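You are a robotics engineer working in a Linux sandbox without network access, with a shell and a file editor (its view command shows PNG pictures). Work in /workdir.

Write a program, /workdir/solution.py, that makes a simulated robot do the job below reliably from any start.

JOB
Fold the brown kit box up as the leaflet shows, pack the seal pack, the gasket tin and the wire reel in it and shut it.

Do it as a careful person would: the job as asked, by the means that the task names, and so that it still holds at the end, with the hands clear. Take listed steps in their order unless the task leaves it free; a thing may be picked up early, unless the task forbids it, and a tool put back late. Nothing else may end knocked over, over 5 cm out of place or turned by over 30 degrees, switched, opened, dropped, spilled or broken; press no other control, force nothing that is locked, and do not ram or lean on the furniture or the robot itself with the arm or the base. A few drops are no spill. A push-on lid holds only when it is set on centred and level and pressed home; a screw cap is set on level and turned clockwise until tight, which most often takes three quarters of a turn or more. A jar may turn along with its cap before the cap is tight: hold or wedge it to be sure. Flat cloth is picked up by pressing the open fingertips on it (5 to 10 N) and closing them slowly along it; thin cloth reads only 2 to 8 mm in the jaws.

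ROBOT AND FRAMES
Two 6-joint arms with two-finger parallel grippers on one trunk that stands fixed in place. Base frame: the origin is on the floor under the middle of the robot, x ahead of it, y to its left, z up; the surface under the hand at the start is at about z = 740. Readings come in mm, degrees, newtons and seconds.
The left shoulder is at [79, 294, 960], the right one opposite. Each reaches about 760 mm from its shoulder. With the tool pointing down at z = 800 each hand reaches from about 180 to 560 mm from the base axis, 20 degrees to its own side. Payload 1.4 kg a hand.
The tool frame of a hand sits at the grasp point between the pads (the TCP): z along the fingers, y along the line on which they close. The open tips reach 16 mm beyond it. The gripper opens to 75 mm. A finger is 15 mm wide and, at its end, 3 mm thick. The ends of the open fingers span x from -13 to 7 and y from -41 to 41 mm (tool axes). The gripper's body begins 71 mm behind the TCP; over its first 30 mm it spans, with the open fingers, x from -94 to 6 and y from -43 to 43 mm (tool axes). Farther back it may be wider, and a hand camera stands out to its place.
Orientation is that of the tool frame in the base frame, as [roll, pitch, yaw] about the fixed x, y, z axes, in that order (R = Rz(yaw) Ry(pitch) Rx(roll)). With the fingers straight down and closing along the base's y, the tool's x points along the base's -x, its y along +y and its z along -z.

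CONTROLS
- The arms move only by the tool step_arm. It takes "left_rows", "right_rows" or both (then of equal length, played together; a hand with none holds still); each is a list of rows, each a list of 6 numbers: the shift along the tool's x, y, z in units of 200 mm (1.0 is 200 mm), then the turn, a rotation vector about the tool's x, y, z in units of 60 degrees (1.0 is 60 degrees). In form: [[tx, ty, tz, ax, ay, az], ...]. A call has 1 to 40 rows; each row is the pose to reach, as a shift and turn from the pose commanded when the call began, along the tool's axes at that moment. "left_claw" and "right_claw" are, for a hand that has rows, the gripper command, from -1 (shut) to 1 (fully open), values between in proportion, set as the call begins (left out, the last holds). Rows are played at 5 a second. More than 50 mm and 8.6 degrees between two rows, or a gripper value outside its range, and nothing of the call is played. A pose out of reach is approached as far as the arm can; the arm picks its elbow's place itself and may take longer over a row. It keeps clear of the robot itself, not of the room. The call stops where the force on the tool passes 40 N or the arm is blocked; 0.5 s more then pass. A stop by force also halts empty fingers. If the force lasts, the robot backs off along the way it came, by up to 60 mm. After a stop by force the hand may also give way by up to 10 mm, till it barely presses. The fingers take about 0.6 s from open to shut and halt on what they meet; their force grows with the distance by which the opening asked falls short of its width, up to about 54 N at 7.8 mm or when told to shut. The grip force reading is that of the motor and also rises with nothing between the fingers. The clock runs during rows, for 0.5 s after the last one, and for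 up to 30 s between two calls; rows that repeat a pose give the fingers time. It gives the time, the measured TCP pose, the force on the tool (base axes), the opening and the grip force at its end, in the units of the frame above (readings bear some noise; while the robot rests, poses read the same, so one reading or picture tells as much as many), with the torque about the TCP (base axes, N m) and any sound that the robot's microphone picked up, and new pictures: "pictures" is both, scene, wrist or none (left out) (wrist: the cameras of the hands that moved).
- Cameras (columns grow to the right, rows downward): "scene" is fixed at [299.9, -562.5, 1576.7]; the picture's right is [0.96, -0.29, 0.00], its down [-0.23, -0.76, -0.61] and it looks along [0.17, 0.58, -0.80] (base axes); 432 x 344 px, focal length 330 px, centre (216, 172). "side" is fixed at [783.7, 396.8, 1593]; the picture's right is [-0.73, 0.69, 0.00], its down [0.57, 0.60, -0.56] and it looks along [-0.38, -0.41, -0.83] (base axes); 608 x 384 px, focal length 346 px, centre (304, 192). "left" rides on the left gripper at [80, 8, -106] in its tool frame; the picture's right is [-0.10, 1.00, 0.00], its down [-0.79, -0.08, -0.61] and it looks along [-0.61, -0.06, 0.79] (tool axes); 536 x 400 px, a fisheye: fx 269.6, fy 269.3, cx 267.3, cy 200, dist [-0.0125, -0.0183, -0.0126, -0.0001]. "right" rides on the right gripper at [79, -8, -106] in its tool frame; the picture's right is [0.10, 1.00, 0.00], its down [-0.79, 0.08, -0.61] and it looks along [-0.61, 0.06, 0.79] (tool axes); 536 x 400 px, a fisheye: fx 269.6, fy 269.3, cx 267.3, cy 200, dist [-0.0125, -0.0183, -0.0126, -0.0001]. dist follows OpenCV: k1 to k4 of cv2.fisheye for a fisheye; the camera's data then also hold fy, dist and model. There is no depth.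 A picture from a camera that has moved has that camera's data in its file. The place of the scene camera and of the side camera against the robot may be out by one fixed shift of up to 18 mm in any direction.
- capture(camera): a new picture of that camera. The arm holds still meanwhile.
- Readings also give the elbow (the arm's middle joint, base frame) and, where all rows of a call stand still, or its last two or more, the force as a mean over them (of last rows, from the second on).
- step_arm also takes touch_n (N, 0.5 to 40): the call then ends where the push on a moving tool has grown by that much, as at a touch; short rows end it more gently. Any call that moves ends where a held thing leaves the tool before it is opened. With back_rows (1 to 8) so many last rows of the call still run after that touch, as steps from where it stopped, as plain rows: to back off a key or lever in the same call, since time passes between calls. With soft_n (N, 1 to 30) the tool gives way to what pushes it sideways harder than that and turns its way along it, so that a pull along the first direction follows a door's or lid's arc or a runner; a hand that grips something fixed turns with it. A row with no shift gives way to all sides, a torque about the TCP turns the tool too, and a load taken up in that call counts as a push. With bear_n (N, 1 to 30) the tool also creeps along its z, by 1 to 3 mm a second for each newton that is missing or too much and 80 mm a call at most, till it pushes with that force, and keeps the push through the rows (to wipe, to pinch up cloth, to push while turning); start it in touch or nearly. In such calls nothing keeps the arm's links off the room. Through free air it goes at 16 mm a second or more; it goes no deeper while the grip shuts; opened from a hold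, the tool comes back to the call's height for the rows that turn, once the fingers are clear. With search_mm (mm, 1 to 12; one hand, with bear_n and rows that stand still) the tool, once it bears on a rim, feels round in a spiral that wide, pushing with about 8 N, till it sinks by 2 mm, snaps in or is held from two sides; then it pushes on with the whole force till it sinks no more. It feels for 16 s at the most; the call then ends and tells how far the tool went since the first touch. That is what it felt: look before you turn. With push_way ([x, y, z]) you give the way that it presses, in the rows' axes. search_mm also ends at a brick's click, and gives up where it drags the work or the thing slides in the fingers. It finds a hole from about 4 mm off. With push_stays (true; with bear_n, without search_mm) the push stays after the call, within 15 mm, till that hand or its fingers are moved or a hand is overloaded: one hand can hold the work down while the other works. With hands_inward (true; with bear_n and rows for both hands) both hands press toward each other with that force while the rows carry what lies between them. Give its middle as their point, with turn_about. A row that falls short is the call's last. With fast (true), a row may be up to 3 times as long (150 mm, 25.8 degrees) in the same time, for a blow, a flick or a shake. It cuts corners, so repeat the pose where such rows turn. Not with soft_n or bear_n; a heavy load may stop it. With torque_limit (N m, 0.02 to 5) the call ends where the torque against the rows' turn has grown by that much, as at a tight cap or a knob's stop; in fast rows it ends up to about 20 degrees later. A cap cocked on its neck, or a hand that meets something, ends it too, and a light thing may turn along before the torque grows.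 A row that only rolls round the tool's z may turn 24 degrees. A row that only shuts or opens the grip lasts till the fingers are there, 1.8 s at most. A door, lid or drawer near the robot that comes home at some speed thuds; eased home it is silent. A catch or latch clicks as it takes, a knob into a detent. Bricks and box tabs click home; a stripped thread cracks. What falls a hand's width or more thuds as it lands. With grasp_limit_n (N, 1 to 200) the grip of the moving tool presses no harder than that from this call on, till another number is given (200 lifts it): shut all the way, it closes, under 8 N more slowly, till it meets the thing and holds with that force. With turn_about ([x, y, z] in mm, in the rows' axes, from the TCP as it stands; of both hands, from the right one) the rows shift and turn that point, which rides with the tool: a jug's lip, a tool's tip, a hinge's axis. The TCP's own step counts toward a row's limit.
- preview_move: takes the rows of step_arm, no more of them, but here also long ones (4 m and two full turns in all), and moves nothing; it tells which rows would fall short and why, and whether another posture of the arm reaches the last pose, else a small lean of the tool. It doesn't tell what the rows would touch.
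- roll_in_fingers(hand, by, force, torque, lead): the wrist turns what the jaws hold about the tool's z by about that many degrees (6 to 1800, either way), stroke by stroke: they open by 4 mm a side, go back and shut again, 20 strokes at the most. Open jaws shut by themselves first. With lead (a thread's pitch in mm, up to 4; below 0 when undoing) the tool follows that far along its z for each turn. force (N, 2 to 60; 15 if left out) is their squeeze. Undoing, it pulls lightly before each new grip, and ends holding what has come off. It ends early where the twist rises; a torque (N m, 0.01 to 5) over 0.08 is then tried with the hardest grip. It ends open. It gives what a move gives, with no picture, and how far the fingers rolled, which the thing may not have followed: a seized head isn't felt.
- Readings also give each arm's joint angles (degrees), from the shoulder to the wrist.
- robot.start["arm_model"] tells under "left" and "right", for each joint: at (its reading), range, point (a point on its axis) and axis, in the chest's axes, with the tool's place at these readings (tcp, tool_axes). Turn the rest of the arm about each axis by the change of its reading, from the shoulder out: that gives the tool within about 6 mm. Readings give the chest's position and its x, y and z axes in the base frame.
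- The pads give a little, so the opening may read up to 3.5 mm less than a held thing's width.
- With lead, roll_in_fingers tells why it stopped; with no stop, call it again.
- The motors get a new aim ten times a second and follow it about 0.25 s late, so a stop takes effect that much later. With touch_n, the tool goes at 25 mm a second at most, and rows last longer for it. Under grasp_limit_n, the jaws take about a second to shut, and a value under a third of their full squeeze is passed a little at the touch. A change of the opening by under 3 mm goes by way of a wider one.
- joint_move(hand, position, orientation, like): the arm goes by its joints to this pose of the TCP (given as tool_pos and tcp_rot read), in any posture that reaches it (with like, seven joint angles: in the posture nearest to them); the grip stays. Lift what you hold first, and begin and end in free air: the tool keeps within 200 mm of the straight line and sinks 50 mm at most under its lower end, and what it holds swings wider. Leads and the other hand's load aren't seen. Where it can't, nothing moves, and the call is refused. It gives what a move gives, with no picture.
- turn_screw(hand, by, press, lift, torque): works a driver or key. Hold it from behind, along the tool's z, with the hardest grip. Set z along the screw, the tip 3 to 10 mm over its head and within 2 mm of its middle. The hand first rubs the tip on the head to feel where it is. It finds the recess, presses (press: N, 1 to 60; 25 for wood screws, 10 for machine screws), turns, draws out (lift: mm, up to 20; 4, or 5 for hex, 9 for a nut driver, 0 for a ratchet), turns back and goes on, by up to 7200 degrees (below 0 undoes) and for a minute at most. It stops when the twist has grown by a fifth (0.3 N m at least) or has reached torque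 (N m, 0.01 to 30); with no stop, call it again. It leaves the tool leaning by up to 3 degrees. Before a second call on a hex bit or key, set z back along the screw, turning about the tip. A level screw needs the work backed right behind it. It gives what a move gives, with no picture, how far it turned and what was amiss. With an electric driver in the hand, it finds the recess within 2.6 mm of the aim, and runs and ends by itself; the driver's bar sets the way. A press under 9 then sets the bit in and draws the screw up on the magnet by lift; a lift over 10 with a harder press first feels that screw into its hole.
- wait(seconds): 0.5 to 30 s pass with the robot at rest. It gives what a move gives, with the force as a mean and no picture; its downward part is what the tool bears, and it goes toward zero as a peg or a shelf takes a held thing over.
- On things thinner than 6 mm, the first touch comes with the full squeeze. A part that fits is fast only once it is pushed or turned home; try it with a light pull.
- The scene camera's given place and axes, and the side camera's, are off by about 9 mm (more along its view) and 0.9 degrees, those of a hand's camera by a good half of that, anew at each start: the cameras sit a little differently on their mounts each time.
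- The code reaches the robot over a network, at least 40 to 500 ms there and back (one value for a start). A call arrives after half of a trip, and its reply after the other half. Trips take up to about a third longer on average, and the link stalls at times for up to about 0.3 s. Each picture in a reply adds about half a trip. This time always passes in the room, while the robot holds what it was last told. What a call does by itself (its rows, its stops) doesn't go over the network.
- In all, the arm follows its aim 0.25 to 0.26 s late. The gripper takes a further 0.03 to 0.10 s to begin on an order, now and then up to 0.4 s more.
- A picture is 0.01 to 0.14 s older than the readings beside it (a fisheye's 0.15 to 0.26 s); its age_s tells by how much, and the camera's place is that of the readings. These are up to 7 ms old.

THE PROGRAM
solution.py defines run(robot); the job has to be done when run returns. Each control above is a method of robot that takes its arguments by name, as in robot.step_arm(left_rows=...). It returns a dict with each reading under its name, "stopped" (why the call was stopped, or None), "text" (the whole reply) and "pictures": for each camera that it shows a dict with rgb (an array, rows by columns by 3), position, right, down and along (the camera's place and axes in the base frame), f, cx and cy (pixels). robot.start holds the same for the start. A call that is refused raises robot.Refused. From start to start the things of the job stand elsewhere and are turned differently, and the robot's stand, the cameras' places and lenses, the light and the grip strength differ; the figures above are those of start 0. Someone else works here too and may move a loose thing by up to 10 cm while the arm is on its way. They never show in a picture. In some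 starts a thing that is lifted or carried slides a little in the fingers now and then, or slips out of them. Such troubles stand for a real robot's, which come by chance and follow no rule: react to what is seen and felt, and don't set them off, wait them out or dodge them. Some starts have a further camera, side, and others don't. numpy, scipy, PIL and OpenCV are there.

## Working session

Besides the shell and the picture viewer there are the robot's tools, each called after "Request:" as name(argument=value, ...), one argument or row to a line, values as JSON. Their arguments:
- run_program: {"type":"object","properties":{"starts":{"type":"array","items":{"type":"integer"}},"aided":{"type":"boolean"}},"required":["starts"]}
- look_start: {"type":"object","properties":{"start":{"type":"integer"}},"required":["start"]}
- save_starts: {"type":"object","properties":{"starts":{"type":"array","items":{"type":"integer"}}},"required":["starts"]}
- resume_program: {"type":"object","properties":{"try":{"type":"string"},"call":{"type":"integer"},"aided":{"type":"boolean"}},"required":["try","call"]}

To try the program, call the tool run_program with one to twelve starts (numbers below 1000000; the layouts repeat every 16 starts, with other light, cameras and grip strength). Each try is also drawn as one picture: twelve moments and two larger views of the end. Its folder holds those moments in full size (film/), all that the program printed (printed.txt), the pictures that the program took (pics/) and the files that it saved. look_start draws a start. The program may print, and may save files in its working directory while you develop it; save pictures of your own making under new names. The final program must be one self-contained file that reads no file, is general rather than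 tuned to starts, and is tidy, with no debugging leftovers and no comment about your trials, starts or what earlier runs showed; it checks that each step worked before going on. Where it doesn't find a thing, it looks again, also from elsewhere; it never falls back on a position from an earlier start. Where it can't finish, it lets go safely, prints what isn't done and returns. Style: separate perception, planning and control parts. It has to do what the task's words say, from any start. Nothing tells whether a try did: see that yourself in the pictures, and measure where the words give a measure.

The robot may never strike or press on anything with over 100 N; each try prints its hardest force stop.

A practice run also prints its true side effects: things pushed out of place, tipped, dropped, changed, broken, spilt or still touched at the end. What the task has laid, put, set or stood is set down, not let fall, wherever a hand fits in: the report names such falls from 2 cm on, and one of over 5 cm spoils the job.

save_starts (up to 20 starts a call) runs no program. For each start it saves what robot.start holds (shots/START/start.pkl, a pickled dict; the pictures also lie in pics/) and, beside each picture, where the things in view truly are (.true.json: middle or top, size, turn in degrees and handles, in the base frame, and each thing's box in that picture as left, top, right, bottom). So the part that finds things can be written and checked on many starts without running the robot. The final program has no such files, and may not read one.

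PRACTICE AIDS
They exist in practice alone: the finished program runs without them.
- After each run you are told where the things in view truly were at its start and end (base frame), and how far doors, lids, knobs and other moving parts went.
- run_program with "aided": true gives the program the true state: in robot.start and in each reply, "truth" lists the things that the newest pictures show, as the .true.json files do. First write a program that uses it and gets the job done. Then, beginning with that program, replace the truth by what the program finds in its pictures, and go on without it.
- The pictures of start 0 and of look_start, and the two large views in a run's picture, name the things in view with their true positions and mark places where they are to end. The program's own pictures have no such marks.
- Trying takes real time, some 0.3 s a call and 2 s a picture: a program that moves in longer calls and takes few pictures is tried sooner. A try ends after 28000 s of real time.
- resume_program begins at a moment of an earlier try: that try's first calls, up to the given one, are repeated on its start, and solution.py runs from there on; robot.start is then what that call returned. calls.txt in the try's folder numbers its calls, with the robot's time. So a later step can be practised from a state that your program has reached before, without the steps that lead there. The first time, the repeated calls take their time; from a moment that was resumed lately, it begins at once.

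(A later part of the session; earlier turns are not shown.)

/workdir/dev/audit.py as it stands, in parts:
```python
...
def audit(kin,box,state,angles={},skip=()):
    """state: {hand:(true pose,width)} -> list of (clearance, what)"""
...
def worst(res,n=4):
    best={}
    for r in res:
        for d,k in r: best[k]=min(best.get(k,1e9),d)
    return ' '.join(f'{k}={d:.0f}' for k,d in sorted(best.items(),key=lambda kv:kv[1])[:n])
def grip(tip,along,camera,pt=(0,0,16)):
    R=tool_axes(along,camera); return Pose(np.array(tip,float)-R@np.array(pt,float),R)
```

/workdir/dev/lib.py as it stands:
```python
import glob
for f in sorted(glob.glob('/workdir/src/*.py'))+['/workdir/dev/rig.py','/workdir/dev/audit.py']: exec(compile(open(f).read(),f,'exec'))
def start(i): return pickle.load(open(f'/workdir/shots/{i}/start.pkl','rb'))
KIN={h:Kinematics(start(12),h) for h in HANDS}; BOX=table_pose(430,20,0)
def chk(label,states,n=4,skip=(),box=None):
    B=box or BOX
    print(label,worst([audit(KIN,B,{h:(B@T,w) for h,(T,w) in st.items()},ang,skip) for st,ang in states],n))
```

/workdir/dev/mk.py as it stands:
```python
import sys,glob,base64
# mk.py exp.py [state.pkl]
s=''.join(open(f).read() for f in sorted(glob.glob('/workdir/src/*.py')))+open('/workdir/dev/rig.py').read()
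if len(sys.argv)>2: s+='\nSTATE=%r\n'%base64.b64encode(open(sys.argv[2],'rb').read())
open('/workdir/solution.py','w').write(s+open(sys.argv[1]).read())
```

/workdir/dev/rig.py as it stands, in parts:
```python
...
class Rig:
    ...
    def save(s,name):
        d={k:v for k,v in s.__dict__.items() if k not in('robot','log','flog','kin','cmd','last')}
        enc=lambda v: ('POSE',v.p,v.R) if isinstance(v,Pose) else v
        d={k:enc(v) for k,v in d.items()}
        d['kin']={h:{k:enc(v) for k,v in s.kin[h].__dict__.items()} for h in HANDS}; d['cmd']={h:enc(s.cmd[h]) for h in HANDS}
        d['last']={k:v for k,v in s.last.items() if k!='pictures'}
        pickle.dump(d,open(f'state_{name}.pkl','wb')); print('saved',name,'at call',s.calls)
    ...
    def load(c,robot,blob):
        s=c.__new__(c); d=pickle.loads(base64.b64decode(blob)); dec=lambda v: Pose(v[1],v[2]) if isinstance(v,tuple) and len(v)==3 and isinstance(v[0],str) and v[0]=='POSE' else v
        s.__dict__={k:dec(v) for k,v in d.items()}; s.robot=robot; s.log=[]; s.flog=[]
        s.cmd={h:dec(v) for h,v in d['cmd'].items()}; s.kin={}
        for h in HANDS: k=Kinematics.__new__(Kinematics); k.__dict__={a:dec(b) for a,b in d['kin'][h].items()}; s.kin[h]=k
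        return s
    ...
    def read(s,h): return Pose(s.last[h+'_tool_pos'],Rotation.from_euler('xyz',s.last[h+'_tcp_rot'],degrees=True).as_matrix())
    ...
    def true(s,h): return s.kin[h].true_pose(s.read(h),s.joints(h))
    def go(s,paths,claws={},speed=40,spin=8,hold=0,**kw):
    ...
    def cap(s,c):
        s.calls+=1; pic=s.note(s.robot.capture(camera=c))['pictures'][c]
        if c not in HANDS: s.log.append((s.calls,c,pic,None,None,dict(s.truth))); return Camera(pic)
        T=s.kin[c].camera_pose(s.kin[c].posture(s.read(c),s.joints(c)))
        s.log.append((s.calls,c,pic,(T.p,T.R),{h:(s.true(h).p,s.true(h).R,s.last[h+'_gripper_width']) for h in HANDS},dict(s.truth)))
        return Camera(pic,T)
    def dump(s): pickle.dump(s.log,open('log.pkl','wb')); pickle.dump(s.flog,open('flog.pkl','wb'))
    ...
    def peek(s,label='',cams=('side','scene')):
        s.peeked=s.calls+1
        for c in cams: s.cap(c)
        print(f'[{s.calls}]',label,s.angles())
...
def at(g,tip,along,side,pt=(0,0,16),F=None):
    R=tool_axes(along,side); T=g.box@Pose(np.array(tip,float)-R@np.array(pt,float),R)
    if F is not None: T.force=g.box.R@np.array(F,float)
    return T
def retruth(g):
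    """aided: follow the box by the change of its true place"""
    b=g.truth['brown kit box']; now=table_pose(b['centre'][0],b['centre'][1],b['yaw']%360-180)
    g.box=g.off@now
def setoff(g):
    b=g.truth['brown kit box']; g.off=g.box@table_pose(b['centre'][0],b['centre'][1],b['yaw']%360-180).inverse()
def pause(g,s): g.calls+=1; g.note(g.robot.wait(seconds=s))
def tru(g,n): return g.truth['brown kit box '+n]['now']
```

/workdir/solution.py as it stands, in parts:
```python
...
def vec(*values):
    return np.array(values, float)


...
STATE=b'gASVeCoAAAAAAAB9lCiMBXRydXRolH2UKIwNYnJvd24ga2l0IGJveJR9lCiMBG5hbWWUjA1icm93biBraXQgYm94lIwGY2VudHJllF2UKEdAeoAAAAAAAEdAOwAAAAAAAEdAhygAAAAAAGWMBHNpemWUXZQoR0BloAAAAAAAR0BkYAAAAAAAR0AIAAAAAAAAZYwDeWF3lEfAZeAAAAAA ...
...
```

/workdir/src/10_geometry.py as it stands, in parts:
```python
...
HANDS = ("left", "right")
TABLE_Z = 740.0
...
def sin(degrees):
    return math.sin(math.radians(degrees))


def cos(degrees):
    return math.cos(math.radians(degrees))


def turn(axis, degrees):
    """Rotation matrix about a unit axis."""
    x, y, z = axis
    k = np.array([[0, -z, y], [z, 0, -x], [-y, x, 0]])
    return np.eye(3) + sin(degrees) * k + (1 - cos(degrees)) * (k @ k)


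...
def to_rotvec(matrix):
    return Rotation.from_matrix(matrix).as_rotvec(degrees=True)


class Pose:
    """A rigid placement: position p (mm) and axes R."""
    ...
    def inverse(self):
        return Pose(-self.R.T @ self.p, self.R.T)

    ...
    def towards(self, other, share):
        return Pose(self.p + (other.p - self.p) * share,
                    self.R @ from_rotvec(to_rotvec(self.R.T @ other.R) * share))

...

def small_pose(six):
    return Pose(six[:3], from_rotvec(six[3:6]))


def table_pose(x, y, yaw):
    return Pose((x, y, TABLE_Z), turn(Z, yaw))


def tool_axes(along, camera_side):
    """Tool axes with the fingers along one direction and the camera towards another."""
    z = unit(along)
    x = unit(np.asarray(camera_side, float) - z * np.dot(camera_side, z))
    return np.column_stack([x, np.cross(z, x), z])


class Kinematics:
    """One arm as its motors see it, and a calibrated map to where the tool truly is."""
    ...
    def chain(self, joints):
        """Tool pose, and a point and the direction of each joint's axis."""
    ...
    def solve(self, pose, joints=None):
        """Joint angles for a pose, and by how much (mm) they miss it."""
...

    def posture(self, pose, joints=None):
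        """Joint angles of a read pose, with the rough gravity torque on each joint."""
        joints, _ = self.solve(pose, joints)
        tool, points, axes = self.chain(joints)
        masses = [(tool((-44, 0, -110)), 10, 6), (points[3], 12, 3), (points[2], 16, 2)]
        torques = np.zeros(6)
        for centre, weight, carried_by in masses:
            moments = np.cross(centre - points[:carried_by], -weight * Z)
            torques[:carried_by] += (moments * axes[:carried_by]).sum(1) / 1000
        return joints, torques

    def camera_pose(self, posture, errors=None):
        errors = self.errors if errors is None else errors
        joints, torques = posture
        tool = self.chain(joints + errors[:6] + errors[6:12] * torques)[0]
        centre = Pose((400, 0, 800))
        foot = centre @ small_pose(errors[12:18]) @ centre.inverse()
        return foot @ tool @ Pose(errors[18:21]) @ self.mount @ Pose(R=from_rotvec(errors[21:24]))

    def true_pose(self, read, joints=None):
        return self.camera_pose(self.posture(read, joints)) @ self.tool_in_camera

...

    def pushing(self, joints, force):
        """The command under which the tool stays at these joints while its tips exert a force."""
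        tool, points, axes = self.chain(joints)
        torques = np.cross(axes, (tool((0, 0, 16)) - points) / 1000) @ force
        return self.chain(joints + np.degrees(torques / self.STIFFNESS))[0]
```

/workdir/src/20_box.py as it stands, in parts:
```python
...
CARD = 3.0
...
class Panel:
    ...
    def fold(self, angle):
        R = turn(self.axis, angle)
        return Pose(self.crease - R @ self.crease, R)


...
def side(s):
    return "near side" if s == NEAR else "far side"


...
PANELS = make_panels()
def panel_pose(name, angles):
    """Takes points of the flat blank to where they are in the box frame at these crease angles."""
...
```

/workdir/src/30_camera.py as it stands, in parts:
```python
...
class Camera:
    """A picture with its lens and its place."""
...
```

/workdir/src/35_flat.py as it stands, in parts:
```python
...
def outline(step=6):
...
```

Request:
resume_program(
  try="004_start12",
  call=19,
  aided=true,
)

```text
start 12: the program ran to its end; ended at 58 s after 15 calls; force stops 0; side effects: none; picture: runs/018_start12/film.png
truly, at the start (base frame, mm): brown kit box middle [424.0, 27.0, 741.0], turned -175.0 degrees; seal pack middle [353.0, 302.0, 750.0], turned 137.0 degrees; brown kit box inside top [425.0, 25.0, 743.0], turned -175.0 degrees; gasket tin middle [560.0, 323.0, 749.0], turned 17.0 degrees; wire reel middle [328.0, -395.0, 749.0], turned -145.0 degrees; brown kit box right back ear middle [322.0, -88.0, 741.0], turned to 0.0 degrees (shut 90.0, open 0.0); brown kit box right side middle [314.0, 18.0, 741.0], turned to 0.0 degrees (shut 90.0, open 0.0); diaphragm middle [370.0, 575.0, 751.0], turned -90.0 degrees; brown kit box right lid wing middle [341.0, -191.0, 741.0], turned to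 0.0 degrees (shut 90.0, open 0.0); scrap tray middle [430.0, 435.0, 752.0], turned -90.0 degrees; brown kit box back wall middle [433.0, -79.0, 741.0], turned to -0.0 degrees (shut 90.0, open 0.0); ring nut middle [325.0, 670.0, 748.0], turned -90.0 degrees; brown kit box right front ear middle [305.0, 125.0, 741.0], turned to -0.0 degrees (shut 90.0, open 0.0); brown kit box lid middle [441.0, -180.0, 741.0], turned to 0.0 degrees (shut 90.0, open 0.0); brown kit box front wall middle [416.0, 133.0, 741.0], turned to -0.0 degrees (shut 90.0, open 0.0); torn diaphragm middle [500.0, 575.0, 751.0], turned -90.0 degrees
truly, at the end (base frame, mm): brown kit box middle [406.0, 32.0, 741.0], turned -171.0 degrees; seal pack middle [353.0, 302.0, 750.0], turned 137.0 degrees; brown kit box inside top [406.0, 30.0, 743.0], turned -171.0 degrees; gasket tin middle [560.0, 323.0, 749.0], turned 17.0 degrees; wire reel middle [328.0, -395.0, 749.0], turned -145.0 degrees; brown kit box left side middle [516.0, 49.0, 742.0], turned to 0.0 degrees (shut 90.0, open 0.0); brown kit box right side middle [296.0, 14.0, 742.0], turned to 0.6 degrees (shut 90.0, open 0.0); brown kit box right back ear middle [313.0, -90.0, 742.0], turned to 0.0 degrees (shut 90.0, open 0.0); brown kit box left front ear middle [499.0, 155.0, 742.0], turned to 0.1 degrees (shut 90.0, open 0.0); brown kit box left back ear middle [532.0, -56.0, 742.0], turned to 0.1 degrees (shut 90.0, open 0.0); brown kit box back wall middle [422.0, -73.0, 742.0], turned to 0.0 degrees (shut 90.0, open 0.0); brown kit box front wall middle [390.0, 137.0, 742.0], turned to 0.2 degrees (shut 90.0, open 0.0); brown kit box right front ear middle [280.0, 121.0, 742.0], turned to -0.0 degrees (shut 90.0, open 0.0); brown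 kit box wall top middle [385.0, 164.0, 742.0], turned to -0.0 degrees (shut 90.0, open 0.0); brown kit box right lid wing middle [339.0, -192.0, 742.0], turned to -0.0 degrees (shut 90.0, open 0.0); brown kit box inner wall middle [381.0, 191.0, 742.0], turned to -0.0 degrees (shut 90.0, open 0.0)
truly, parts that move: brown kit box right back ear turns from 90 (shut) to 0 (open) degrees: 0 at the start, -0.1 to 0 on the way, 0 at the end; brown kit box right side turns from 90 (shut) to 0 (open) degrees: 0 at the start, 0 to 0.6 on the way, 0.6 at the end; brown kit box right lid wing turns from 90 (shut) to 0 (open) degrees: 0 at the start, 0 to 0 on the way, -0 at the end; brown kit box back wall turns from 90 (shut) to 0 (open) degrees: -0 at the start, -0 to -0 on the way, 0 at the end; brown kit box right front ear turns from 90 (shut) to 0 (open) degrees: -0 at the start, -0.1 to -0 on the way, -0 at the end; brown kit box lid turns from 90 (shut) to 0 (open) degrees: 0 at the start, 0 to 0 on the way, 0 at the end; brown kit box front wall turns from 90 (shut) to 0 (open) degrees: -0 at the start, -0 to 0.5 on the way, 0.2 at the end; brown kit box wall top turns from 90 (shut) to 0 (open) degrees: -0 at the start, -0 to -0 on the way, -0 at the end
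r tip[-133.2  -51.5    1.1] lag[-30.8  -3.3  -9.8] F[-6.6  0.7  2.9] w50.4
r tip[-106.4  -46.    60.9] lag[-19.   -2.7 -13.9] F[-0.4  0.2 -0.6] w49.9 [24]   box[425.0, 26.0, 742.0] -175.0 t0
r tip[-80.8 -49.3 114.1] lag[-2.3 -0.9 -3.5] F[-0.5 -0.6 -0.5] w49.9 [26]   box[425.0, 26.0, 742.0] -175.0 t0
r tip[-38.9 -53.9 168.4] lag[-1.1 -0.4  1.3] F[-2.1 -0.3 -0.8] w49.9 [28]   box[425.0, 26.0, 742.0] -175.0 t0
[31] off  box[425.0, 26.0, 742.0] -175.0 t0
[34] free  box[406.0, 32.0, 741.0] -171.0 t0
saved a at call 34
```

```bash
cd /workdir
cat > dev/e.py <<'EOF'
def run(robot):
    g=Rig.load(robot,STATE); C=(3,0,16); setoff(g)
    L=lambda p,F=None: at(g,p,(.15,-.45,-1),(-1,.3,0),C,F)
    H=(0,-185,3); w=40; pt=(3,-w/2,16)
    g.go({'left':L((0,-185,30)),'right':at(g,(0,-340,60),(0,0,-1),(-1,0,0),pt)},claws={'right':w})
    g.go({'left':[L(H),L(H,(0,0,-18))]},speed=8,hold=1)
    for lean,tilt,F in ((0,10,7),(0,0,7),(0,-6,7),(0,25,7),(-10,5,7),(14,5,7),(0,3,4),(0,3,10)):
        R=lambda v,z,F=None: at(g,(0,v,z),(sin(lean),sin(tilt),-cos(tilt)),(-1,0,0),pt,F)
        g.go({'right':[R(-335,25),R(-331,10)]})
        g.go({'right':[R(-329,0),R(-328,0,(0,0,-3))]},speed=6,hold=1)
        g.go({'right':R(-324,0,(0,F,-3)),'left':L(H,(0,-F*.3,-18))},speed=8,hold=1)
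        tip=lambda: (g.box.inverse()@g.true('right'))(pt)[1:]
        out=[f'{lean} {tilt} {F}: {tip()}']
        for n in (0,2,3.5,5,7,10):
            g.go({'right':R(-324,0,(0,F,n))},speed=3); g.cap('side'); p=tip(); out.append(f"{n}:z{p[1]:.1f}/{tru(g,'lid flap'):.1f}")
            if p[0]>-316: break
        print(*out)
        g.go({'right':[R(-330,15),R(-340,25)],'left':L(H,(0,0,-18))},speed=20); g.cap('side'); retruth(g)
        if tru(g,'lid flap')>4: break
    g.dump()
EOF
python3 dev/mk.py dev/e.py runs/004_start12/state_cal.pkl
```

```text
(no output)
```

Request:
resume_program(
  try="004_start12",
  call=19,
  aided=true,
)

```text
start 12: the program ran to its end; ended at 147 s after 108 calls; force stops 0; side effects: kit box lid is still touched; picture: runs/019_start12/film.png
truly, at the start (base frame, mm): brown kit box middle [424.0, 27.0, 741.0], turned -175.0 degrees; seal pack middle [353.0, 302.0, 750.0], turned 137.0 degrees; brown kit box inside top [425.0, 25.0, 743.0], turned -175.0 degrees; gasket tin middle [560.0, 323.0, 749.0], turned 17.0 degrees; wire reel middle [328.0, -395.0, 749.0], turned -145.0 degrees; brown kit box right back ear middle [322.0, -88.0, 741.0], turned to 0.0 degrees (shut 90.0, open 0.0); brown kit box right side middle [314.0, 18.0, 741.0], turned to 0.0 degrees (shut 90.0, open 0.0); diaphragm middle [370.0, 575.0, 751.0], turned -90.0 degrees; brown kit box right lid wing middle [341.0, -191.0, 741.0], turned to 0.0 degrees (shut 90.0, open 0.0); scrap tray middle [430.0, 435.0, 752.0], turned -90.0 degrees; brown kit box back wall middle [433.0, -79.0, 741.0], turned to -0.0 degrees (shut 90.0, open 0.0); ring nut middle [325.0, 670.0, 748.0], turned -90.0 degrees; brown kit box right front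 ear middle [305.0, 125.0, 741.0], turned to -0.0 degrees (shut 90.0, open 0.0); brown kit box lid middle [441.0, -180.0, 741.0], turned to 0.0 degrees (shut 90.0, open 0.0); brown kit box front wall middle [416.0, 133.0, 741.0], turned to -0.0 degrees (shut 90.0, open 0.0); torn diaphragm middle [500.0, 575.0, 751.0], turned -90.0 degrees
truly, at the end (base frame, mm): brown kit box middle [424.0, 27.0, 741.0], turned -175.0 degrees; seal pack middle [353.0, 302.0, 750.0], turned 137.0 degrees; brown kit box inside top [424.0, 26.0, 743.0], turned -175.0 degrees; gasket tin middle [560.0, 323.0, 749.0], turned 17.0 degrees; wire reel middle [328.0, -395.0, 749.0], turned -145.0 degrees; brown kit box lid middle [441.0, -179.0, 741.0], turned to 0.1 degrees (shut 90.0, open 0.0); brown kit box lid flap middle [449.0, -275.0, 742.0], turned to 0.1 degrees (shut 90.0, open 0.0); brown kit box back wall middle [433.0, -78.0, 741.0], turned to -0.1 degrees (shut 90.0, open 0.0); brown kit box left lid wing middle [542.0, -174.0, 742.0], turned to 0.2 degrees (shut 90.0, open 0.0); brown kit box right lid wing middle [341.0, -191.0, 742.0], turned to 0.2 degrees (shut 90.0, open 0.0); brown kit box left back ear middle [544.0, -69.0, 741.0], turned to 0.0 degrees (shut 90.0, open 0.0); brown kit box right back ear middle [322.0, -87.0, 741.0], turned to 0.0 degrees (shut 90.0, open 0.0); brown kit box left side middle [535.0, 37.0, 741.0], turned to 0.0 degrees (shut 90.0, open 0.0); brown kit box right side middle [314.0, 18.0, 741.0], turned to -0.0 degrees (shut 90.0, open 0.0); brown kit box front wall middle [416.0, 133.0, 741.0], turned to -0.0 degrees (shut 90.0, open 0.0); brown kit box left front ear middle [526.0, 144.0, 741.0], turned to 0.0 degrees (shut 90.0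, open 0.0)
truly, parts that move: brown kit box right back ear turns from 90 (shut) to 0 (open) degrees: 0 at the start, 0 to 0 on the way, 0 at the end; brown kit box right side turns from 90 (shut) to 0 (open) degrees: 0 at the start, 0 to 0 on the way, -0 at the end; brown kit box right lid wing turns from 90 (shut) to 0 (open) degrees: 0 at the start, 0 to 0.2 on the way, 0.2 at the end; brown kit box back wall turns from 90 (shut) to 0 (open) degrees: -0 at the start, -0.1 to -0 on the way, -0.1 at the end; brown kit box right front ear turns from 90 (shut) to 0 (open) degrees: -0 at the start, -0 to -0 on the way, -0 at the end; brown kit box lid turns from 90 (shut) to 0 (open) degrees: 0 at the start, 0 to 0.1 on the way, 0.1 at the end; brown kit box front wall turns from 90 (shut) to 0 (open) degrees: -0 at the start, -0 to -0 on the way, -0 at the end; brown kit box wall top turns from 90 (shut) to 0 (open) degrees: -0 at the start, -0 to -0 on the way, -0 at the end
0 10 7: [-322.2    0.3] 0:z1.1/0.1 2:z2.0/0.8 3.5:z3.7/3.6 5:z6.1/6.2 7:z14.7/0.6
0 0 7: [-322.4    1.7] 0:z2.2/0.6 2:z3.1/0.0
0 -6 7: [-289.1    2.3] 0:z2.4/0.1
0 25 7: [-322.8    1.5] 0:z2.4/0.1 2:z2.6/0.1 3.5:z4.1/1.4 5:z7.7/4.0 7:z19.7/0.0
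-10 5 7: [-322.     1.7] 0:z2.2/0.0 2:z2.7/0.2 3.5:z6.4/4.9 5:z6.9/5.4 7:z10.2/10.5 10:z27.6/0.0
14 5 7: [-322.2    0.8] 0:z1.3/0.0 2:z1.8/0.7 3.5:z2.6/1.7 5:z3.8/3.3 7:z6.6/7.1 10:z18.1/0.0
0 3 4: [-323.3   -0.1] 0:z1.8/1.8 2:z2.4/2.5 3.5:z5.6/1.3
0 3 10: [-320.6   -0. ] 0:z0.7/0.3 2:z2.1/1.9 3.5:z3.6/3.5 5:z4.7/5.3 7:z12.5/0.1
```

```bash
cd /workdir
cat >> dev/lib.py <<'EOF'
def chk2(label,states,n=4,skip=()):
    print(label,worst([audit(KIN,BOX@B,{h:(BOX@T,w) for h,(T,w) in st.items()},ang,skip) for st,ang,B in states],n))
EOF
cat > /tmp/t.py <<'EOF'
exec(open('dev/lib.py').read())
w=40
for al in ((.1,.42,-1),(.2,.42,-1),(.15,.55,-1)):
  for rl in (0,.15):
   for vp,vl in ((-20,40),(-10,30)):
    st=[]
    for a in (0,25,48):
        B=PANELS['far side'].fold(a).inverse()
        st.append(({'right':(grip((100,vp,3),al,(0,-1,0),(3,0,16)),0),'left':(grip(B((-135.5,vl,1)),(.14+a*.004,-rl,-1),(0,1,0),(3,-w/2,16)),w)},{'far side':a},B))
    chk2(f'{al} {rl} {vp} {vl}',st,skip=['rightf+','rightf-','leftf-'])
EOF
python3 /tmp/t.py
```

```text
(0.1, 0.42, -1) 0 -20 40 l:plate/r:fore=14 l:body/r:fore=15 l:j5/r:fore=19 l:plate/r:j4=37
(0.1, 0.42, -1) 0 -10 30 l:body/r:fore=5 l:plate/r:fore=5 l:j5/r:fore=8 l:f+/r:fore=28
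(0.1, 0.42, -1) 0.15 -20 40 l:plate/r:fore=24 l:body/r:fore=28 l:j5/r:fore=39 l:plate/r:j4=41
(0.1, 0.42, -1) 0.15 -10 30 l:plate/r:fore=8 l:body/r:fore=15 l:j5/r:fore=25 l:f+/r:fore=36
(0.2, 0.42, -1) 0 -20 40 l:body/r:fore=8 l:plate/r:fore=8 l:plate/r:j4=15 l:j5/r:fore=15
(0.2, 0.42, -1) 0 -10 30 l:body/r:fore=2 l:plate/r:fore=3 l:j5/r:fore=5 l:plate/r:j4=14
(0.2, 0.42, -1) 0.15 -20 40 l:plate/r:fore=15 l:body/r:fore=21 l:plate/r:j4=21 l:body/r:j4=30
(0.2, 0.42, -1) 0.15 -10 30 l:plate/r:fore=6 l:body/r:fore=8 l:plate/r:j4=19 l:j5/r:fore=20
(0.15, 0.55, -1) 0 -20 40 l:plate/r:fore=23 l:j5/r:fore=25 l:body/r:fore=25 l:plate/r:j4=25
(0.15, 0.55, -1) 0 -10 30 l:body/r:fore=9 l:plate/r:fore=9 l:j5/r:fore=16 l:plate/r:j4=23
(0.15, 0.55, -1) 0.15 -20 40 l:plate/r:fore=34 l:plate/r:j4=37 l:body/r:fore=38 l:body/r:j4=44
(0.15, 0.55, -1) 0.15 -10 30 l:plate/r:fore=19 l:body/r:fore=22 l:plate/r:j4=30 l:j5/r:fore=34
```

```bash
cd /workdir && cat > dev/man.py <<'EOF'
TIP=(3,0,16)
def tip(g,h,pt=TIP): return (g.box.inverse()@g.true(h))(pt)
class Hold:
    def __init__(s,g,h,p,along,cam,N=16): s.__dict__.update(locals()); s.p=vec(p[0],p[1],3)
    def pose(s,dz=0,F=None): return at(s.g,s.p+dz*Z,s.along,s.cam,TIP,F)
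    def press(s,fu=0,fv=0): return s.pose(0,(fu,fv,-s.N))
    def down(s): return [s.pose(0),s.press()]
    def up(s,dz=30):
        s.p[:2]=tip(s.g,s.h)[:2]; return [s.pose(0),s.pose(dz)]
def far_crease(g):
    H=Hold(g,'right',(100,-20),(.12,.5,-1),(0,-1,0),18); w=40; pt=(3,-w/2,16); F=6
    L=lambda u,z,F=None,t=0: at(g,(u,40,z),(.14+t*.004,-.03-t*.003,-1),(0,1,0),pt,F)
    g.go({'right':H.pose(30),'left':[L(-147,60),L(-144,15)]},claws={'left':w,'right':0})
    g.go({'right':H.down(),'left':[L(-142,0),L(-141,0,(0,0,-4))]},speed=6,hold=1)
    g.go({'left':L(-136,0,(F,0,-4)),'right':H.press(-F*.3)},speed=8,hold=1); print(g.st('left',pt))
    arc=lambda t,f,n=1: L(86.5-222*cos(t),222*sin(t),(f*cos(t)+n*sin(t),0,n*cos(t)-f*sin(t)),t)
    g.go({'left':[arc(0,F),arc(3,F)]},speed=4); print(g.st('left',pt))
    for ts in ((6,10,15),(20,25,30),(35,40,45,49)):
        g.go({'left':[arc(t,F if t<25 else 4.5) for t in ts]},speed=10); print(g.st('left',pt),end=' '); g.peek('',['side'])
    pause(g,3)
    g.go({'left':[arc(t,3,0) for t in (45,35,25,15)]+[L(-160,55)]},speed=25); g.peek('off',['side'])
    g.go({'right':H.up(50)},speed=10); g.peek('free'); retruth(g)
EOF
cat > dev/mk.py <<'EOF'
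import sys,glob,base64
# mk.py exp.py [state.pkl]
s=''.join(open(f).read() for f in sorted(glob.glob('/workdir/src/*.py')))+open('/workdir/dev/rig.py').read()+open('/workdir/dev/man.py').read()
if len(sys.argv)>2: s+='\nSTATE=%r\n'%base64.b64encode(open(sys.argv[2],'rb').read())
open('/workdir/solution.py','w').write(s+open(sys.argv[1]).read())
EOF
cat > dev/e.py <<'EOF'
def run(robot):
    g=Rig.load(robot,STATE); setoff(g)
    far_crease(g)
    g.save('a')
    g.dump()
EOF
python3 dev/mk.py dev/e.py runs/004_start12/state_cal.pkl
```

```text
(no output)
```

Request:
resume_program(
  try="004_start12",
  call=19,
  aided=true,
)

```text
start 12: the program ran to its end; ended at 47 s after 16 calls; force stops 0; side effects: none; picture: runs/020_start12/film.png
truly, at the start (base frame, mm): brown kit box middle [424.0, 27.0, 741.0], turned -175.0 degrees; seal pack middle [353.0, 302.0, 750.0], turned 137.0 degrees; brown kit box inside top [425.0, 25.0, 743.0], turned -175.0 degrees; gasket tin middle [560.0, 323.0, 749.0], turned 17.0 degrees; wire reel middle [328.0, -395.0, 749.0], turned -145.0 degrees; brown kit box right back ear middle [322.0, -88.0, 741.0], turned to 0.0 degrees (shut 90.0, open 0.0); brown kit box right side middle [314.0, 18.0, 741.0], turned to 0.0 degrees (shut 90.0, open 0.0); diaphragm middle [370.0, 575.0, 751.0], turned -90.0 degrees; brown kit box right lid wing middle [341.0, -191.0, 741.0], turned to 0.0 degrees (shut 90.0, open 0.0); scrap tray middle [430.0, 435.0, 752.0], turned -90.0 degrees; brown kit box back wall middle [433.0, -79.0, 741.0], turned to -0.0 degrees (shut 90.0, open 0.0); ring nut middle [325.0, 670.0, 748.0], turned -90.0 degrees; brown kit box right front ear middle [305.0, 125.0, 741.0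], turned to -0.0 degrees (shut 90.0, open 0.0); brown kit box lid middle [441.0, -180.0, 741.0], turned to 0.0 degrees (shut 90.0, open 0.0); brown kit box front wall middle [416.0, 133.0, 741.0], turned to -0.0 degrees (shut 90.0, open 0.0); torn diaphragm middle [500.0, 575.0, 751.0], turned -90.0 degrees
truly, at the end (base frame, mm): brown kit box middle [424.0, 27.0, 741.0], turned -175.0 degrees; seal pack middle [353.0, 302.0, 750.0], turned 137.0 degrees; brown kit box inside top [425.0, 25.0, 743.0], turned -175.0 degrees; gasket tin middle [560.0, 323.0, 749.0], turned 17.0 degrees; wire reel middle [328.0, -395.0, 749.0], turned -145.0 degrees; brown kit box right side middle [314.0, 18.0, 741.0], turned to 0.0 degrees (shut 90.0, open 0.0); brown kit box front wall middle [416.0, 133.0, 741.0], turned to -0.0 degrees (shut 90.0, open 0.0); brown kit box right back ear middle [322.0, -88.0, 741.0], turned to 0.0 degrees (shut 90.0, open 0.0); brown kit box wall top middle [413.0, 161.0, 741.0], turned to -0.0 degrees (shut 90.0, open 0.0); brown kit box inner wall middle [411.0, 188.0, 741.0], turned to 0.0 degrees (shut 90.0, open 0.0); brown kit box back wall middle [433.0, -79.0, 741.0], turned to -0.0 degrees (shut 90.0, open 0.0); brown kit box right front ear middle [305.0, 125.0, 741.0], turned to -0.0 degrees (shut 90.0, open 0.0); brown kit box left front ear middle [526.0, 143.0, 741.0], turned to -0.0 degrees (shut 90.0, open 0.0); brown kit box left side middle [535.0, 36.0, 741.0], turned to 0.0 degrees (shut 90.0, open 0.0); brown kit box right lid wing middle [341.0, -191.0, 741.0], turned to 0.0 degrees (shut 90.0, open 0.0); brown kit box lid middle [441.0, -180.0, 741.0], turned to 0.0 degrees (shut 90.0, open 0.0)
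truly, parts that move: brown kit box right back ear turns from 90 (shut) to 0 (open) degrees: 0 at the start, 0 to 0 on the way, 0 at the end; brown kit box right side turns from 90 (shut) to 0 (open) degrees: 0 at the start, 0 to 0 on the way, 0 at the end; brown kit box right lid wing turns from 90 (shut) to 0 (open) degrees: 0 at the start, 0 to 0 on the way, 0 at the end; brown kit box back wall turns from 90 (shut) to 0 (open) degrees: -0 at the start, -0 to -0 on the way, -0 at the end; brown kit box right front ear turns from 90 (shut) to 0 (open) degrees: -0 at the start, -0 to -0 on the way, -0 at the end; brown kit box lid turns from 90 (shut) to 0 (open) degrees: 0 at the start, 0 to 0 on the way, 0 at the end; brown kit box front wall turns from 90 (shut) to 0 (open) degrees: -0 at the start, -0 to -0 on the way, -0 at the end; brown kit box wall top turns from 90 (shut) to 0 (open) degrees: -0 at the start, -0 to -0 on the way, -0 at the end
  # 20 ['left hand out of reach, approached as far as the arm can: row 3 (row 3: the arm would meet the other arm; short by 18.0 mm and 4.0 degrees)', 'right hand out of reach, approached as far as the arm can: row 3 (row 3: the arm would meet the other arm; short by 25.0 mm and 1.0 degrees)']
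  # 21 ['stopped in row 2 (left hand): the arm was blocked (hand on the other arm); the commanded pose is now the measured one']
  # 22 ['stopped in row 5 (left hand): the arm was blocked (hand on the other arm); the commanded pose is now the measured one']
l tip[-15.8  74.   64.6] lag[0. 0. 0.] F[-1.1 -0.1  0.1] w39.8
  # 23 ['left hand out of reach, approached as far as the arm can: row 5 (row 5: the arm would meet the other arm; short by 5.0 mm and 1.0 degrees)']
l tip[-19.   68.8  62.7] lag[0. 0. 0.] F[ 2.4  1.  -0.3] w39.8
  # 24 ['left hand out of reach, approached as far as the arm can: row 1 (row 1: the arm would meet the other arm; short by 10.0 mm and 1.0 degrees)']
l tip[-19.1  68.8  62.6] lag[0. 0. 0.] F[ 2.9  0.8 -0.1] w39.8 [25]   box[424.0, 27.0, 741.0] -175.0 t0
  # 26 ['left hand out of reach, approached as far as the arm can: row 1 (row 1: the arm would meet the other arm; short by 10.0 mm and 1.0 degrees)']
l tip[-19.2  68.7  62.6] lag[0. 0. 0.] F[2.9 1.3 0.4] w39.8 [27]   box[424.0, 27.0, 741.0] -175.0 t0
  # 28 ['left hand out of reach, approached as far as the arm can: row 1 (row 1: the arm would meet the other arm; short by 9.0 mm and 1.0 degrees)']
l tip[-19.3  68.7  62.5] lag[0. 0. 0.] F[ 3.3 -0.1  0.2] w39.8 [29]   box[424.0, 27.0, 741.0] -175.0 t0
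  # 31 ['left hand out of reach, approached as far as the arm can: row 1 (row 1: the arm would meet the other arm; short by 22.0 mm and 2.0 degrees)']
[32] off  box[424.0, 27.0, 741.0] -175.0 t0
[35] free  box[424.0, 27.0, 741.0] -175.0 t0
saved a at call 35
```

```bash
cd /workdir && python3 - <<'EOF'
import re
s=open('src/10_geometry.py').read()
a=s.index('    def posture(self'); b=s.index('    def camera_pose(')
s=s[:a]+'''    def posture(self, joints):
        """Joint angles together with the rough gravity torque on each joint."""
        tool, points, axes = self.chain(joints)
        masses = [(tool((-44, 0, -110)), 10, 6), (points[3], 12, 3), (points[2], 16, 2)]
        torques = np.zeros(6)
        for centre, weight, carried_by in masses:
            arms = centre - points[:carried_by]
            torques[:carried_by] += weight * (arms[:, 0] * axes[:carried_by, 1] - arms[:, 1] * axes[:carried_by, 0]) / 1000
        return joints, torques

'''+s[b:]
a=s.index('    def true_pose(self'); b=s.index('    def pushing(')
s=s[:a]+'''    def true_pose(self, joints):
        return self.camera_pose(self.posture(joints)) @ self.tool_in_camera

    def joints_for(self, true, joints=None):
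        """Joint readings at which the tool truly has this pose."""
        joints = self.solve(true, joints)[0]
        for _ in range(3):
            joints = self.solve(self.chain(joints)[0] @ self.true_pose(joints).inverse() @ true, joints)[0]
        return joints

'''+s[b:]
s=s.replace('''def small_pose(six):''','''class Push(Pose):
    """A tool pose at which the fingertips are to exert a force (N)."""

    def __init__(self, pose, force):
        super().__init__(pose.p, pose.R)
        self.force = np.array(force, float)


def small_pose(six):''')
open('src/10_geometry.py','w').write(s)
EOF
cat > src/40_plan.py <<'EOF'
# ---------------------------------------------------------------- planning: free paths

def hand_spheres(opening):
    """Spheres (x, y, z, radius) in the tool frame that cover a hand."""
    spheres = [(x, y, -86, 19) for x in (-79, -44, -9) for y in (-28, 0, 28)]
    spheres += [(-44, 0, z, 31) for z in (-118, -145, -175)]
    spheres += [(x, 0, -122, 9) for x in (0, 20, 40, 60)] + [(83, 0, -117, 20)]
    for sign in (-1, 1):
        spheres += [(x, sign * (opening / 2 + 12), -64, 13) for x in (-84, -64, -44, -24, -4)]
        for height, radius in ((3, 3), (10, 4), (20, 5), (32, 6), (46, 8), (60, 9)):
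            for x in np.linspace(6 - radius, min(6 - radius, radius - 0.87 * height), 1 + height // 15):
                spheres.append((x, sign * (opening / 2 + 0.8 * radius), 16 - height, radius))
    return np.array(spheres, float)


def distance_to_block(points, low, high):
    outside = np.maximum(np.maximum(low - points, points - high), 0)
    return np.sqrt((outside * outside).sum(-1))


class Router:
    """Finds joint paths on which the arms keep clear of each other, their stand, the table and the box."""

    STAND = (vec(-100, -415, 830), vec(202, 415, 896))
    MARGIN = 14

    def __init__(self, kinematics):
        self.kinematics = kinematics
        self.blocks = []

    def avoid_box(self, pose, angles):
        self.blocks = []
        for name, panel in PANELS.items():
            low, high = panel.outline.min(0) - (0, 0, CARD / 2), panel.outline.max(0) + (0, 0, CARD / 2)
            self.blocks.append(((pose @ panel_pose(name, angles)).inverse(), low, high))

    def rest(self, hand):
        """Joints that hold a hand up on its own side."""
        y = 250 if hand == "left" else -250
        return self.kinematics[hand].solve(Pose((370, y, 930), tool_axes((0.25, 0, -1), -X)))[0]

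    def body(self, hand, joints, spheres):
        kinematics = self.kinematics[hand]
        read, points, axes = kinematics.chain(joints)
        true = kinematics.true_pose(joints)
        points = points + true.p - read.p
        wrist = true((-44, 0, -166))
        motor = axes[4] * np.sign(axes[4] @ (points[4] - wrist))
        arm = [wrist + motor * 45, wrist + motor * 68] + [points[3] + (points[2] - points[3]) * k / 7 for k in range(8)]
        return np.vstack([true(spheres[:, :3]), arm]), np.r_[spheres[:, 3], 35, 35, 44, [37] * 7]

    def room(self, body):
        """Clearance of an arm from the table, the stand and the box."""
        centres, radii = body
        gaps = [centres[:, 2] - TABLE_Z - CARD, distance_to_block(centres, *self.STAND)]
        gaps += [distance_to_block(frame(centres), low, high) for frame, low, high in self.blocks]
        return (np.min(gaps, 0) - radii).min()

    @staticmethod
    def apart(a, b):
        return (np.linalg.norm(a[0][:, None] - b[0], axis=-1) - a[1][:, None] - b[1]).min()

    def raised(self, hand, joints, height):
        """Joints with the tool this much higher, leaning outwards where the wrist needs it."""
        kinematics = self.kinematics[hand]
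        tool, _, axes = kinematics.chain(joints)
        for lean in (0, 10, 20, 30):
            higher, miss = kinematics.solve(Pose(tool.p + height * Z, turn(axes[3], -lean) @ tool.R), joints)
            if miss < 1:
                break
        return higher

    def route(self, hand, start, goal, height, by_rest=False):
        """Joint angles in steps of at most 5 degrees."""
        stops = [start, goal]
        if height:
            tops = [self.kinematics[hand].chain(q)[0].p[2] for q in stops]
            stops[1:1] = [self.raised(hand, q, max(0, min(tops) + height - top)) for q, top in zip(stops, tops)]
        if by_rest:
            stops.insert(len(stops) // 2, self.rest(hand))
        path = [start]
        for a, b in zip(stops, stops[1:]):
            steps = max(math.ceil((np.abs(b - a) * (1.3, 1.3, 1.3, 1, 1, 0.7)).max() / 5), 1)
            path += [a + (b - a) * k / steps for k in range(1, steps + 1)]
        return path

    def plan(self, now, goals, openings):
        """Equally long joint paths for both arms; an arm without a goal stays."""
        spheres = {hand: hand_spheres(openings[hand]) for hand in HANDS}
        routes = {}
        for hand in HANDS:
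            options = [(0, False), (50, False), (110, False), (180, False), (80, True), (180, True)]
            paths = (self.route(hand, now[hand], goals[hand], *o) for o in options) if hand in goals else [[now[hand]]]
            scored = []
            for path in paths:
                bodies = [self.body(hand, joints, spheres[hand]) for joints in path]
                rooms = [self.room(body) for body in bodies]
                scored.append((min(rooms) - min(self.MARGIN, rooms[0], rooms[-1]), path, bodies))
            best = max(score for score, _, _ in scored)
            routes[hand] = [(path, bodies) for score, path, bodies in scored if score >= min(best, -1)]
        choices = []
        for left, left_bodies in routes["left"]:
            for right, right_bodies in routes["right"]:
                steps, gap = self.interleave(left_bodies, right_bodies)
                plan = {"left": [left[i] for i, _ in steps], "right": [right[j] for _, j in steps]}
                choices.append((min(gap, -1), -len(steps), plan))
                if gap >= -1:
                    break
            if choices[-1][0] >= -1:
                break
        return max(choices, key=lambda choice: choice[:2])[2]

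    def interleave(self, left, right):
        """Steps through two paths, one arm waiting for the other where needed, and the clearance that is missing."""
        gaps = np.array([[self.apart(a, b) for b in right] for a in left])
        gaps -= min(2 * self.MARGIN, gaps[0, 0], gaps[-1, -1])
        cost = np.full((len(left) + 1, len(right) + 1), np.inf)
        cost[0, 0] = 0
        for i in range(len(left)):
            for j in range(len(right)):
                cost[i + 1, j + 1] = 1 + min(gaps[i, j], 0) ** 2 + min(cost[i, j], cost[i, j + 1], cost[i + 1, j])
        steps = [(len(left) - 1, len(right) - 1)]
        while steps[0] != (0, 0):
            i, j = steps[0]
            steps.insert(0, min([(i - 1, j - 1), (i - 1, j), (i, j - 1)], key=lambda s: cost[s[0] + 1, s[1] + 1]))
        return steps, min(gaps[step] for step in steps)


EOF
cat > src/60_arms.py <<'EOF'
# ---------------------------------------------------------------- control: the arms

class Arms:
    """Moves the tools along true poses, and tells where they are and what the cameras see."""

    def __init__(self, robot):
        self.robot = robot
        self.readings = robot.start
        self.kinematics = {hand: Kinematics(robot.start, hand) for hand in HANDS}
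        self.router = Router(self.kinematics)
        self.commanded = {hand: self.read(hand) for hand in HANDS}
        self.heard = ""
        for hand, kinematics in self.kinematics.items():
            kinematics.mount = self.read(hand).inverse() @ Camera(robot.start["pictures"][hand]).pose
            kinematics.tool_in_camera = kinematics.mount.inverse()

    def call(self, control, **arguments):
        reply = getattr(self.robot, control)(**arguments)
        if "left_tool_pos" in reply:
            self.readings = reply
        self.heard += reply["text"]
        return reply

    def read(self, hand):
        axes = Rotation.from_euler("xyz", self.readings[hand + "_tcp_rot"], degrees=True).as_matrix()
        return Pose(self.readings[hand + "_tool_pos"], axes)

    def joints(self, hand):
        kinematics = self.kinematics[hand]
        return kinematics.solve(self.read(hand), np.array(self.readings[hand + "_joint angles"])[kinematics.used])[0]

    def tool(self, hand):
        return self.kinematics[hand].true_pose(self.joints(hand))

    def opening(self, hand):
        return self.readings[hand + "_gripper_width"]

    def wait(self, seconds):
        self.call("wait", seconds=seconds)

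    def look(self, name):
        picture = self.call("capture", camera=name)["pictures"][name]
        if name not in HANDS:
            return Camera(picture)
        kinematics = self.kinematics[name]
        return Camera(picture, kinematics.camera_pose(kinematics.posture(self.joints(name))))

    def follow(self, paths, openings=None, step=30, hold=0, **options):
        """Straight moves through lists of poses, both hands in time with each other; False if cut short."""
        length = max(len(path) for path in paths.values())
        commands = {}
        for hand, path in paths.items():
            kinematics, joints = self.kinematics[hand], self.joints(hand)
            commands[hand] = []
            for pose in path:
                joints = kinematics.joints_for(pose, joints)
                commands[hand].append(kinematics.pushing(joints, getattr(pose, "force", np.zeros(3))))
            commands[hand] = commands[hand] or [self.commanded[hand]]
            commands[hand] += commands[hand][-1:] * (max(length, 1) - len(commands[hand]))
        return self.play(commands, openings or {}, step, hold, options)

    def travel(self, goals, openings=None, hold=1):
        """Brings hands to poses (None: to rest) along free paths."""
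        openings = openings or {}
        now = {hand: self.joints(hand) for hand in HANDS}
        goals = {hand: self.router.rest(hand) if pose is None else self.kinematics[hand].joints_for(pose)
                 for hand, pose in goals.items()}
        widest = {hand: max(self.opening(hand), openings.get(hand, 0)) for hand in HANDS}
        plan = self.router.plan(now, goals, widest)
        commands = {hand: [self.kinematics[hand].chain(joints)[0] for joints in plan[hand][1:]] for hand in goals}
        return self.play(commands, openings, 48, hold, {})

    def play(self, commands, openings, step, hold, options):
        rows = {hand: [] for hand in commands}
        last = {hand: self.commanded[hand] for hand in commands}
        for poses in zip(*commands.values()):
            poses = dict(zip(commands, poses))
            count = max(math.ceil(max(np.divide(last[hand].gap(poses[hand]), (step, 8.4)))) for hand in poses) or 1
            for hand in poses:
                rows[hand] += [last[hand].towards(poses[hand], (k + 1) / count) for k in range(count)]
            last = poses
        rows = {hand: path + path[-1:] * hold for hand, path in rows.items()}
        for first in range(0, len(next(iter(rows.values()))), 40):
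            arguments = dict(options)
            for hand, path in rows.items():
                moves = [self.commanded[hand].inverse() @ pose for pose in path[first:first + 40]]
                arguments[hand + "_rows"] = [np.r_[m.p / 200, to_rotvec(m.R) / 60].tolist() for m in moves]
                if hand in openings:
                    arguments[hand + "_claw"] = float(np.clip(openings[hand] / 37.5 - 1, -1, 1))
            reply = self.call("step_arm", **arguments)
            short = [hand for hand in rows if reply["stopped"] or f"{hand} hand out of reach" in reply["text"]]
            for hand, path in rows.items():
                self.commanded[hand] = self.read(hand) if hand in short else path[first:first + 40][-1]
            if short:
                return False
        return True


EOF
cp dev/rig.py old/rig1.py
cat > dev/rig.py <<'EOF'

import pickle, time, base64, io, sys
np.set_printoptions(precision=1, suppress=True, linewidth=170)
TN={'right side':'near side','left side':'far side','right front ear':'near front ear','left front ear':'far front ear','right back ear':'near back ear','left back ear':'far back ear','front wall':'front wall','wall top':'wall top','inner wall':'inner wall','back wall':'back wall','lid':'lid','lid flap':'flap','right lid wing':'near wing','left lid wing':'far wing'}
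AB=dict(zip(TN.values(),'nS fS nFE fFE nBE fBE FW WT IW BW LID FL nW fW'.split()))
class _P(pickle.Pickler):
    def persistent_id(s,o): return ('cls',o.__name__) if isinstance(o,type) and globals().get(o.__name__) is o and o.__module__==__name__ else None
class _U(pickle.Unpickler):
    def persistent_load(s,p): return globals()[p[1]]
def enc(v):
    if isinstance(v,Pose): return ('POSE',v.p,v.R)
    if isinstance(v,Kinematics): return ('KIN',{k:enc(x) for k,x in v.__dict__.items()})
    if isinstance(v,dict): return {k:enc(x) for k,x in v.items() if k!='pictures'}
    return v
def dec(v):
    if isinstance(v,tuple) and v and isinstance(v[0],str):
        if v[0]=='POSE': return Pose(v[1],v[2])
        if v[0]=='KIN': k=Kinematics.__new__(Kinematics); k.__dict__=dec(v[1]); return k
    if isinstance(v,dict): return {k:dec(x) for k,x in v.items()}
    return v
class Rig(Arms):
    def __init__(s,robot):
        s.truth={}; s.calls=0; s.log=[]; s.ang={}; s.note(robot.start); Arms.__init__(s,robot)
    def save(s,name):
        pickle.dump(enc({k:v for k,v in s.__dict__.items() if k not in('robot','log','router','heard')}),open(f'state_{name}.pkl','wb')); print('saved',name,'at call',s.calls)
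    @classmethod
    def load(c,robot,blob):
        s=c.__new__(c); d=dec(pickle.loads(base64.b64decode(blob)))
        if 'kin' in d:
            d['kinematics']={h:dec(('KIN',v)) for h,v in d.pop('kin').items()}; d['commanded']=d.pop('cmd'); d['readings']=d.pop('last'); d['ang']={}
        s.__dict__=d; s.robot=robot; s.log=[]; s.heard=''; s.router=Router(s.kinematics); s.router.avoid_box(s.box,s.ang)
        return s
    def note(s,rep):
        for t in rep.get('truth') or []:
            s.truth[t['name']]=dict(t,call=s.calls)
            if t['name'][14:] in TN: s.ang[TN[t['name'][14:]]]=t['now']
    def call(s,control,**kw):
        s.calls+=1; rep=Arms.call(s,control,**kw); s.note(rep)
        if control!='capture':
            extra=[l[:150] for l in rep['text'].split('\n') if not l.startswith(('left_','right_','chest','clock','left joints','right joints','stops so far'))]
            if extra: print('  #',s.calls,extra)
        else:
            c=kw['camera']; s.log.append(dict(call=s.calls,cam=c,pic=rep['pictures'][c],tools={h:enc(s.tool(h)) for h in HANDS},w={h:s.opening(h) for h in HANDS},pose=enc(s.kinematics[c].camera_pose(s.kinematics[c].posture(s.joints(c)))) if c in HANDS else None,truth=dict(s.truth),ang=dict(s.ang),box=enc(getattr(s,'box',None))))
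        return rep
    def dump(s): pickle.dump(s.log,open('log.pkl','wb'))
    def st(s,h,pt=(3,0,16)):
        T=s.box.inverse()@s.tool(h)
        return f"{h[0]} tip{T(pt)} F{s.box.R.T@np.array(s.readings[h+'_contact_force'])}"
    def angles(s):
        b=s.truth['brown kit box']; out=[]
        for k,v in TN.items():
            t=s.truth.get('brown kit box '+k)
            if t and abs(t['now'])>1.4 and (t['call']>=s.peeked and abs(t['now']-getattr(s,'shown',{}).get(v,0))>.9): out.append(f"{AB[v]}={t['now']:.0f}"); s.shown=dict(getattr(s,'shown',{}),**{v:t['now']})
        return ' '.join(out)+f" box{b['centre'][0]:.0f},{b['centre'][1]:.0f},{b['yaw']%360-180:.0f}"+(f" t{b['tilt']}" if b['tilt'] else '')
    def peek(s,label='',cams=('side',)):
        s.peeked=s.calls+1
        for c in cams: s.look(c)
        print(f'[{s.calls}]',label,s.angles()); s.router.avoid_box(s.box,s.ang)
def at(g,tip,along,side,pt=(3,0,16),F=None):
    R=tool_axes(along,side); T=g.box@Pose(np.array(tip,float)-R@np.array(pt,float),R)
    return T if F is None else Push(T,g.box.R@np.array(F,float))
def tbox(g):
    b=g.truth['brown kit box']; return table_pose(b['centre'][0],b['centre'][1],b['yaw']%360-180)
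def retruth(g): g.box=g.off@tbox(g); g.router.avoid_box(g.box,g.ang)
def setoff(g): g.off=g.box@tbox(g).inverse()
EOF
cat > dev/man.py <<'EOF'
TIP=(3,0,16)
def tip(g,h,pt=TIP): return (g.box.inverse()@g.tool(h))(pt)
class Hold:
    def __init__(s,g,h,p,along,cam,N=16): s.__dict__.update(locals()); s.p=vec(p[0],p[1],3)
    def pose(s,dz=0,F=None): return at(s.g,s.p+dz*Z,s.along,s.cam,TIP,F)
    def press(s,fu=0,fv=0): return s.pose(0,(fu,fv,-s.N))
    def down(s): return [s.pose(0),s.press()]
    def up(s,dz=30):
        s.p[:2]=tip(s.g,s.h)[:2]; return [s.pose(0),s.pose(dz)]
def far_crease(g):
    H=Hold(g,'right',(100,-20),(.12,.5,-1),(0,-1,0),18); w=40; pt=(3,-w/2,16); F=6
    L=lambda u,z,F=None,t=0: at(g,(u,40,z),(.14+t*.004,-.03-t*.003,-1),(0,1,0),pt,F)
    g.travel({'right':H.pose(25),'left':L(-145,25)},{'left':w,'right':0})
    g.follow({'right':H.down(),'left':[L(-142,0),L(-141,0,(0,0,-4))]},step=6,hold=1)
    g.follow({'left':[L(-136,0,(F,0,-4))],'right':[H.press(-F*.3)]},step=8,hold=1); print(g.st('left',pt))
    arc=lambda t,f,n=1: L(86.5-222*cos(t),222*sin(t),(f*cos(t)+n*sin(t),0,n*cos(t)-f*sin(t)),t)
    g.follow({'left':[arc(0,F),arc(3,F)]},step=4); print(g.st('left',pt))
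    for ts in ((6,10,15),(20,25,30),(35,40,45,49)):
        g.follow({'left':[arc(t,F if t<25 else 4.5) for t in ts]},step=10); print(g.st('left',pt),end=' '); g.peek()
    g.wait(3)
    g.follow({'left':[arc(t,3,0) for t in (45,35,25,15)]+[L(-160,55)]},step=25); g.peek('off')
    g.follow({'right':H.up(50)},step=10); g.peek('free'); retruth(g)
EOF
cat > /tmp/t.py <<'EOF'
exec(open('dev/lib.py').read()); exec(open('dev/man.py').read())
g=Rig.load(None,base64.b64encode(open('runs/004_start12/state_cal.pkl','rb').read()))
print(g.tool('left').p,g.tool('right').p)
H=Hold(g,'right',(100,-20),(.12,.5,-1),(0,-1,0),18)
goals={'right':H.pose(25),'left':at(g,(-145,40,25),(.14,0,-1),(0,1,0))}
t=time.time(); q={h:g.kinematics[h].joints_for(T) for h,T in goals.items()}; print(time.time()-t,[g.kinematics[h].true_pose(q[h]).gap(goals[h]) for h in q])
p=g.router.plan({h:g.joints(h) for h in HANDS},q,{'left':40,'right':0}); print(time.time()-t,len(p['left']))
for a,b in zip(p['left'],p['right']):
    A,B=g.router.body('left',a,hand_spheres(40)),g.router.body('right',b,hand_spheres(0)); print(round(g.router.apart(A,B)),round(g.router.room(A)),round(g.router.room(B)),end=' | ')
EOF
python3 /tmp/t.py; python3 dev/mk.py dev/e.py runs/004_start12/state_cal.pkl
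```

```text
[411.3  97.6 835.8] [273.6 -17.2 838.6]
0.026144981384277344 [(np.float64(0.0029769827252055163), np.float64(0.00038221135696871915)), (np.float64(0.01924870841619477), np.float64(0.00537028230248259))]
1.167278528213501 35
59 77 32 | 59 77 39 | 62 77 47 | 54 77 62 | 55 77 76 | 64 77 82 | 78 77 86 | 97 77 89 | 122 77 93 | 145 77 97 | 171 77 102 | 198 77 107 | 227 77 112 | 252 77 118 | 241 77 125 | 231 77 133 | 216 77 141 | 202 77 150 | 187 77 160 | 172 77 166 | 157 77 163 | 141 77 160 | 125 77 155 | 109 77 151 | 74 68 145 | 47 60 139 | 32 52 133 | 34 46 126 | 30 46 119 | 49 39 112 | 51 39 104 | 69 33 84 | 65 28 64 | 67 23 44 | 69 8 24 | 
```

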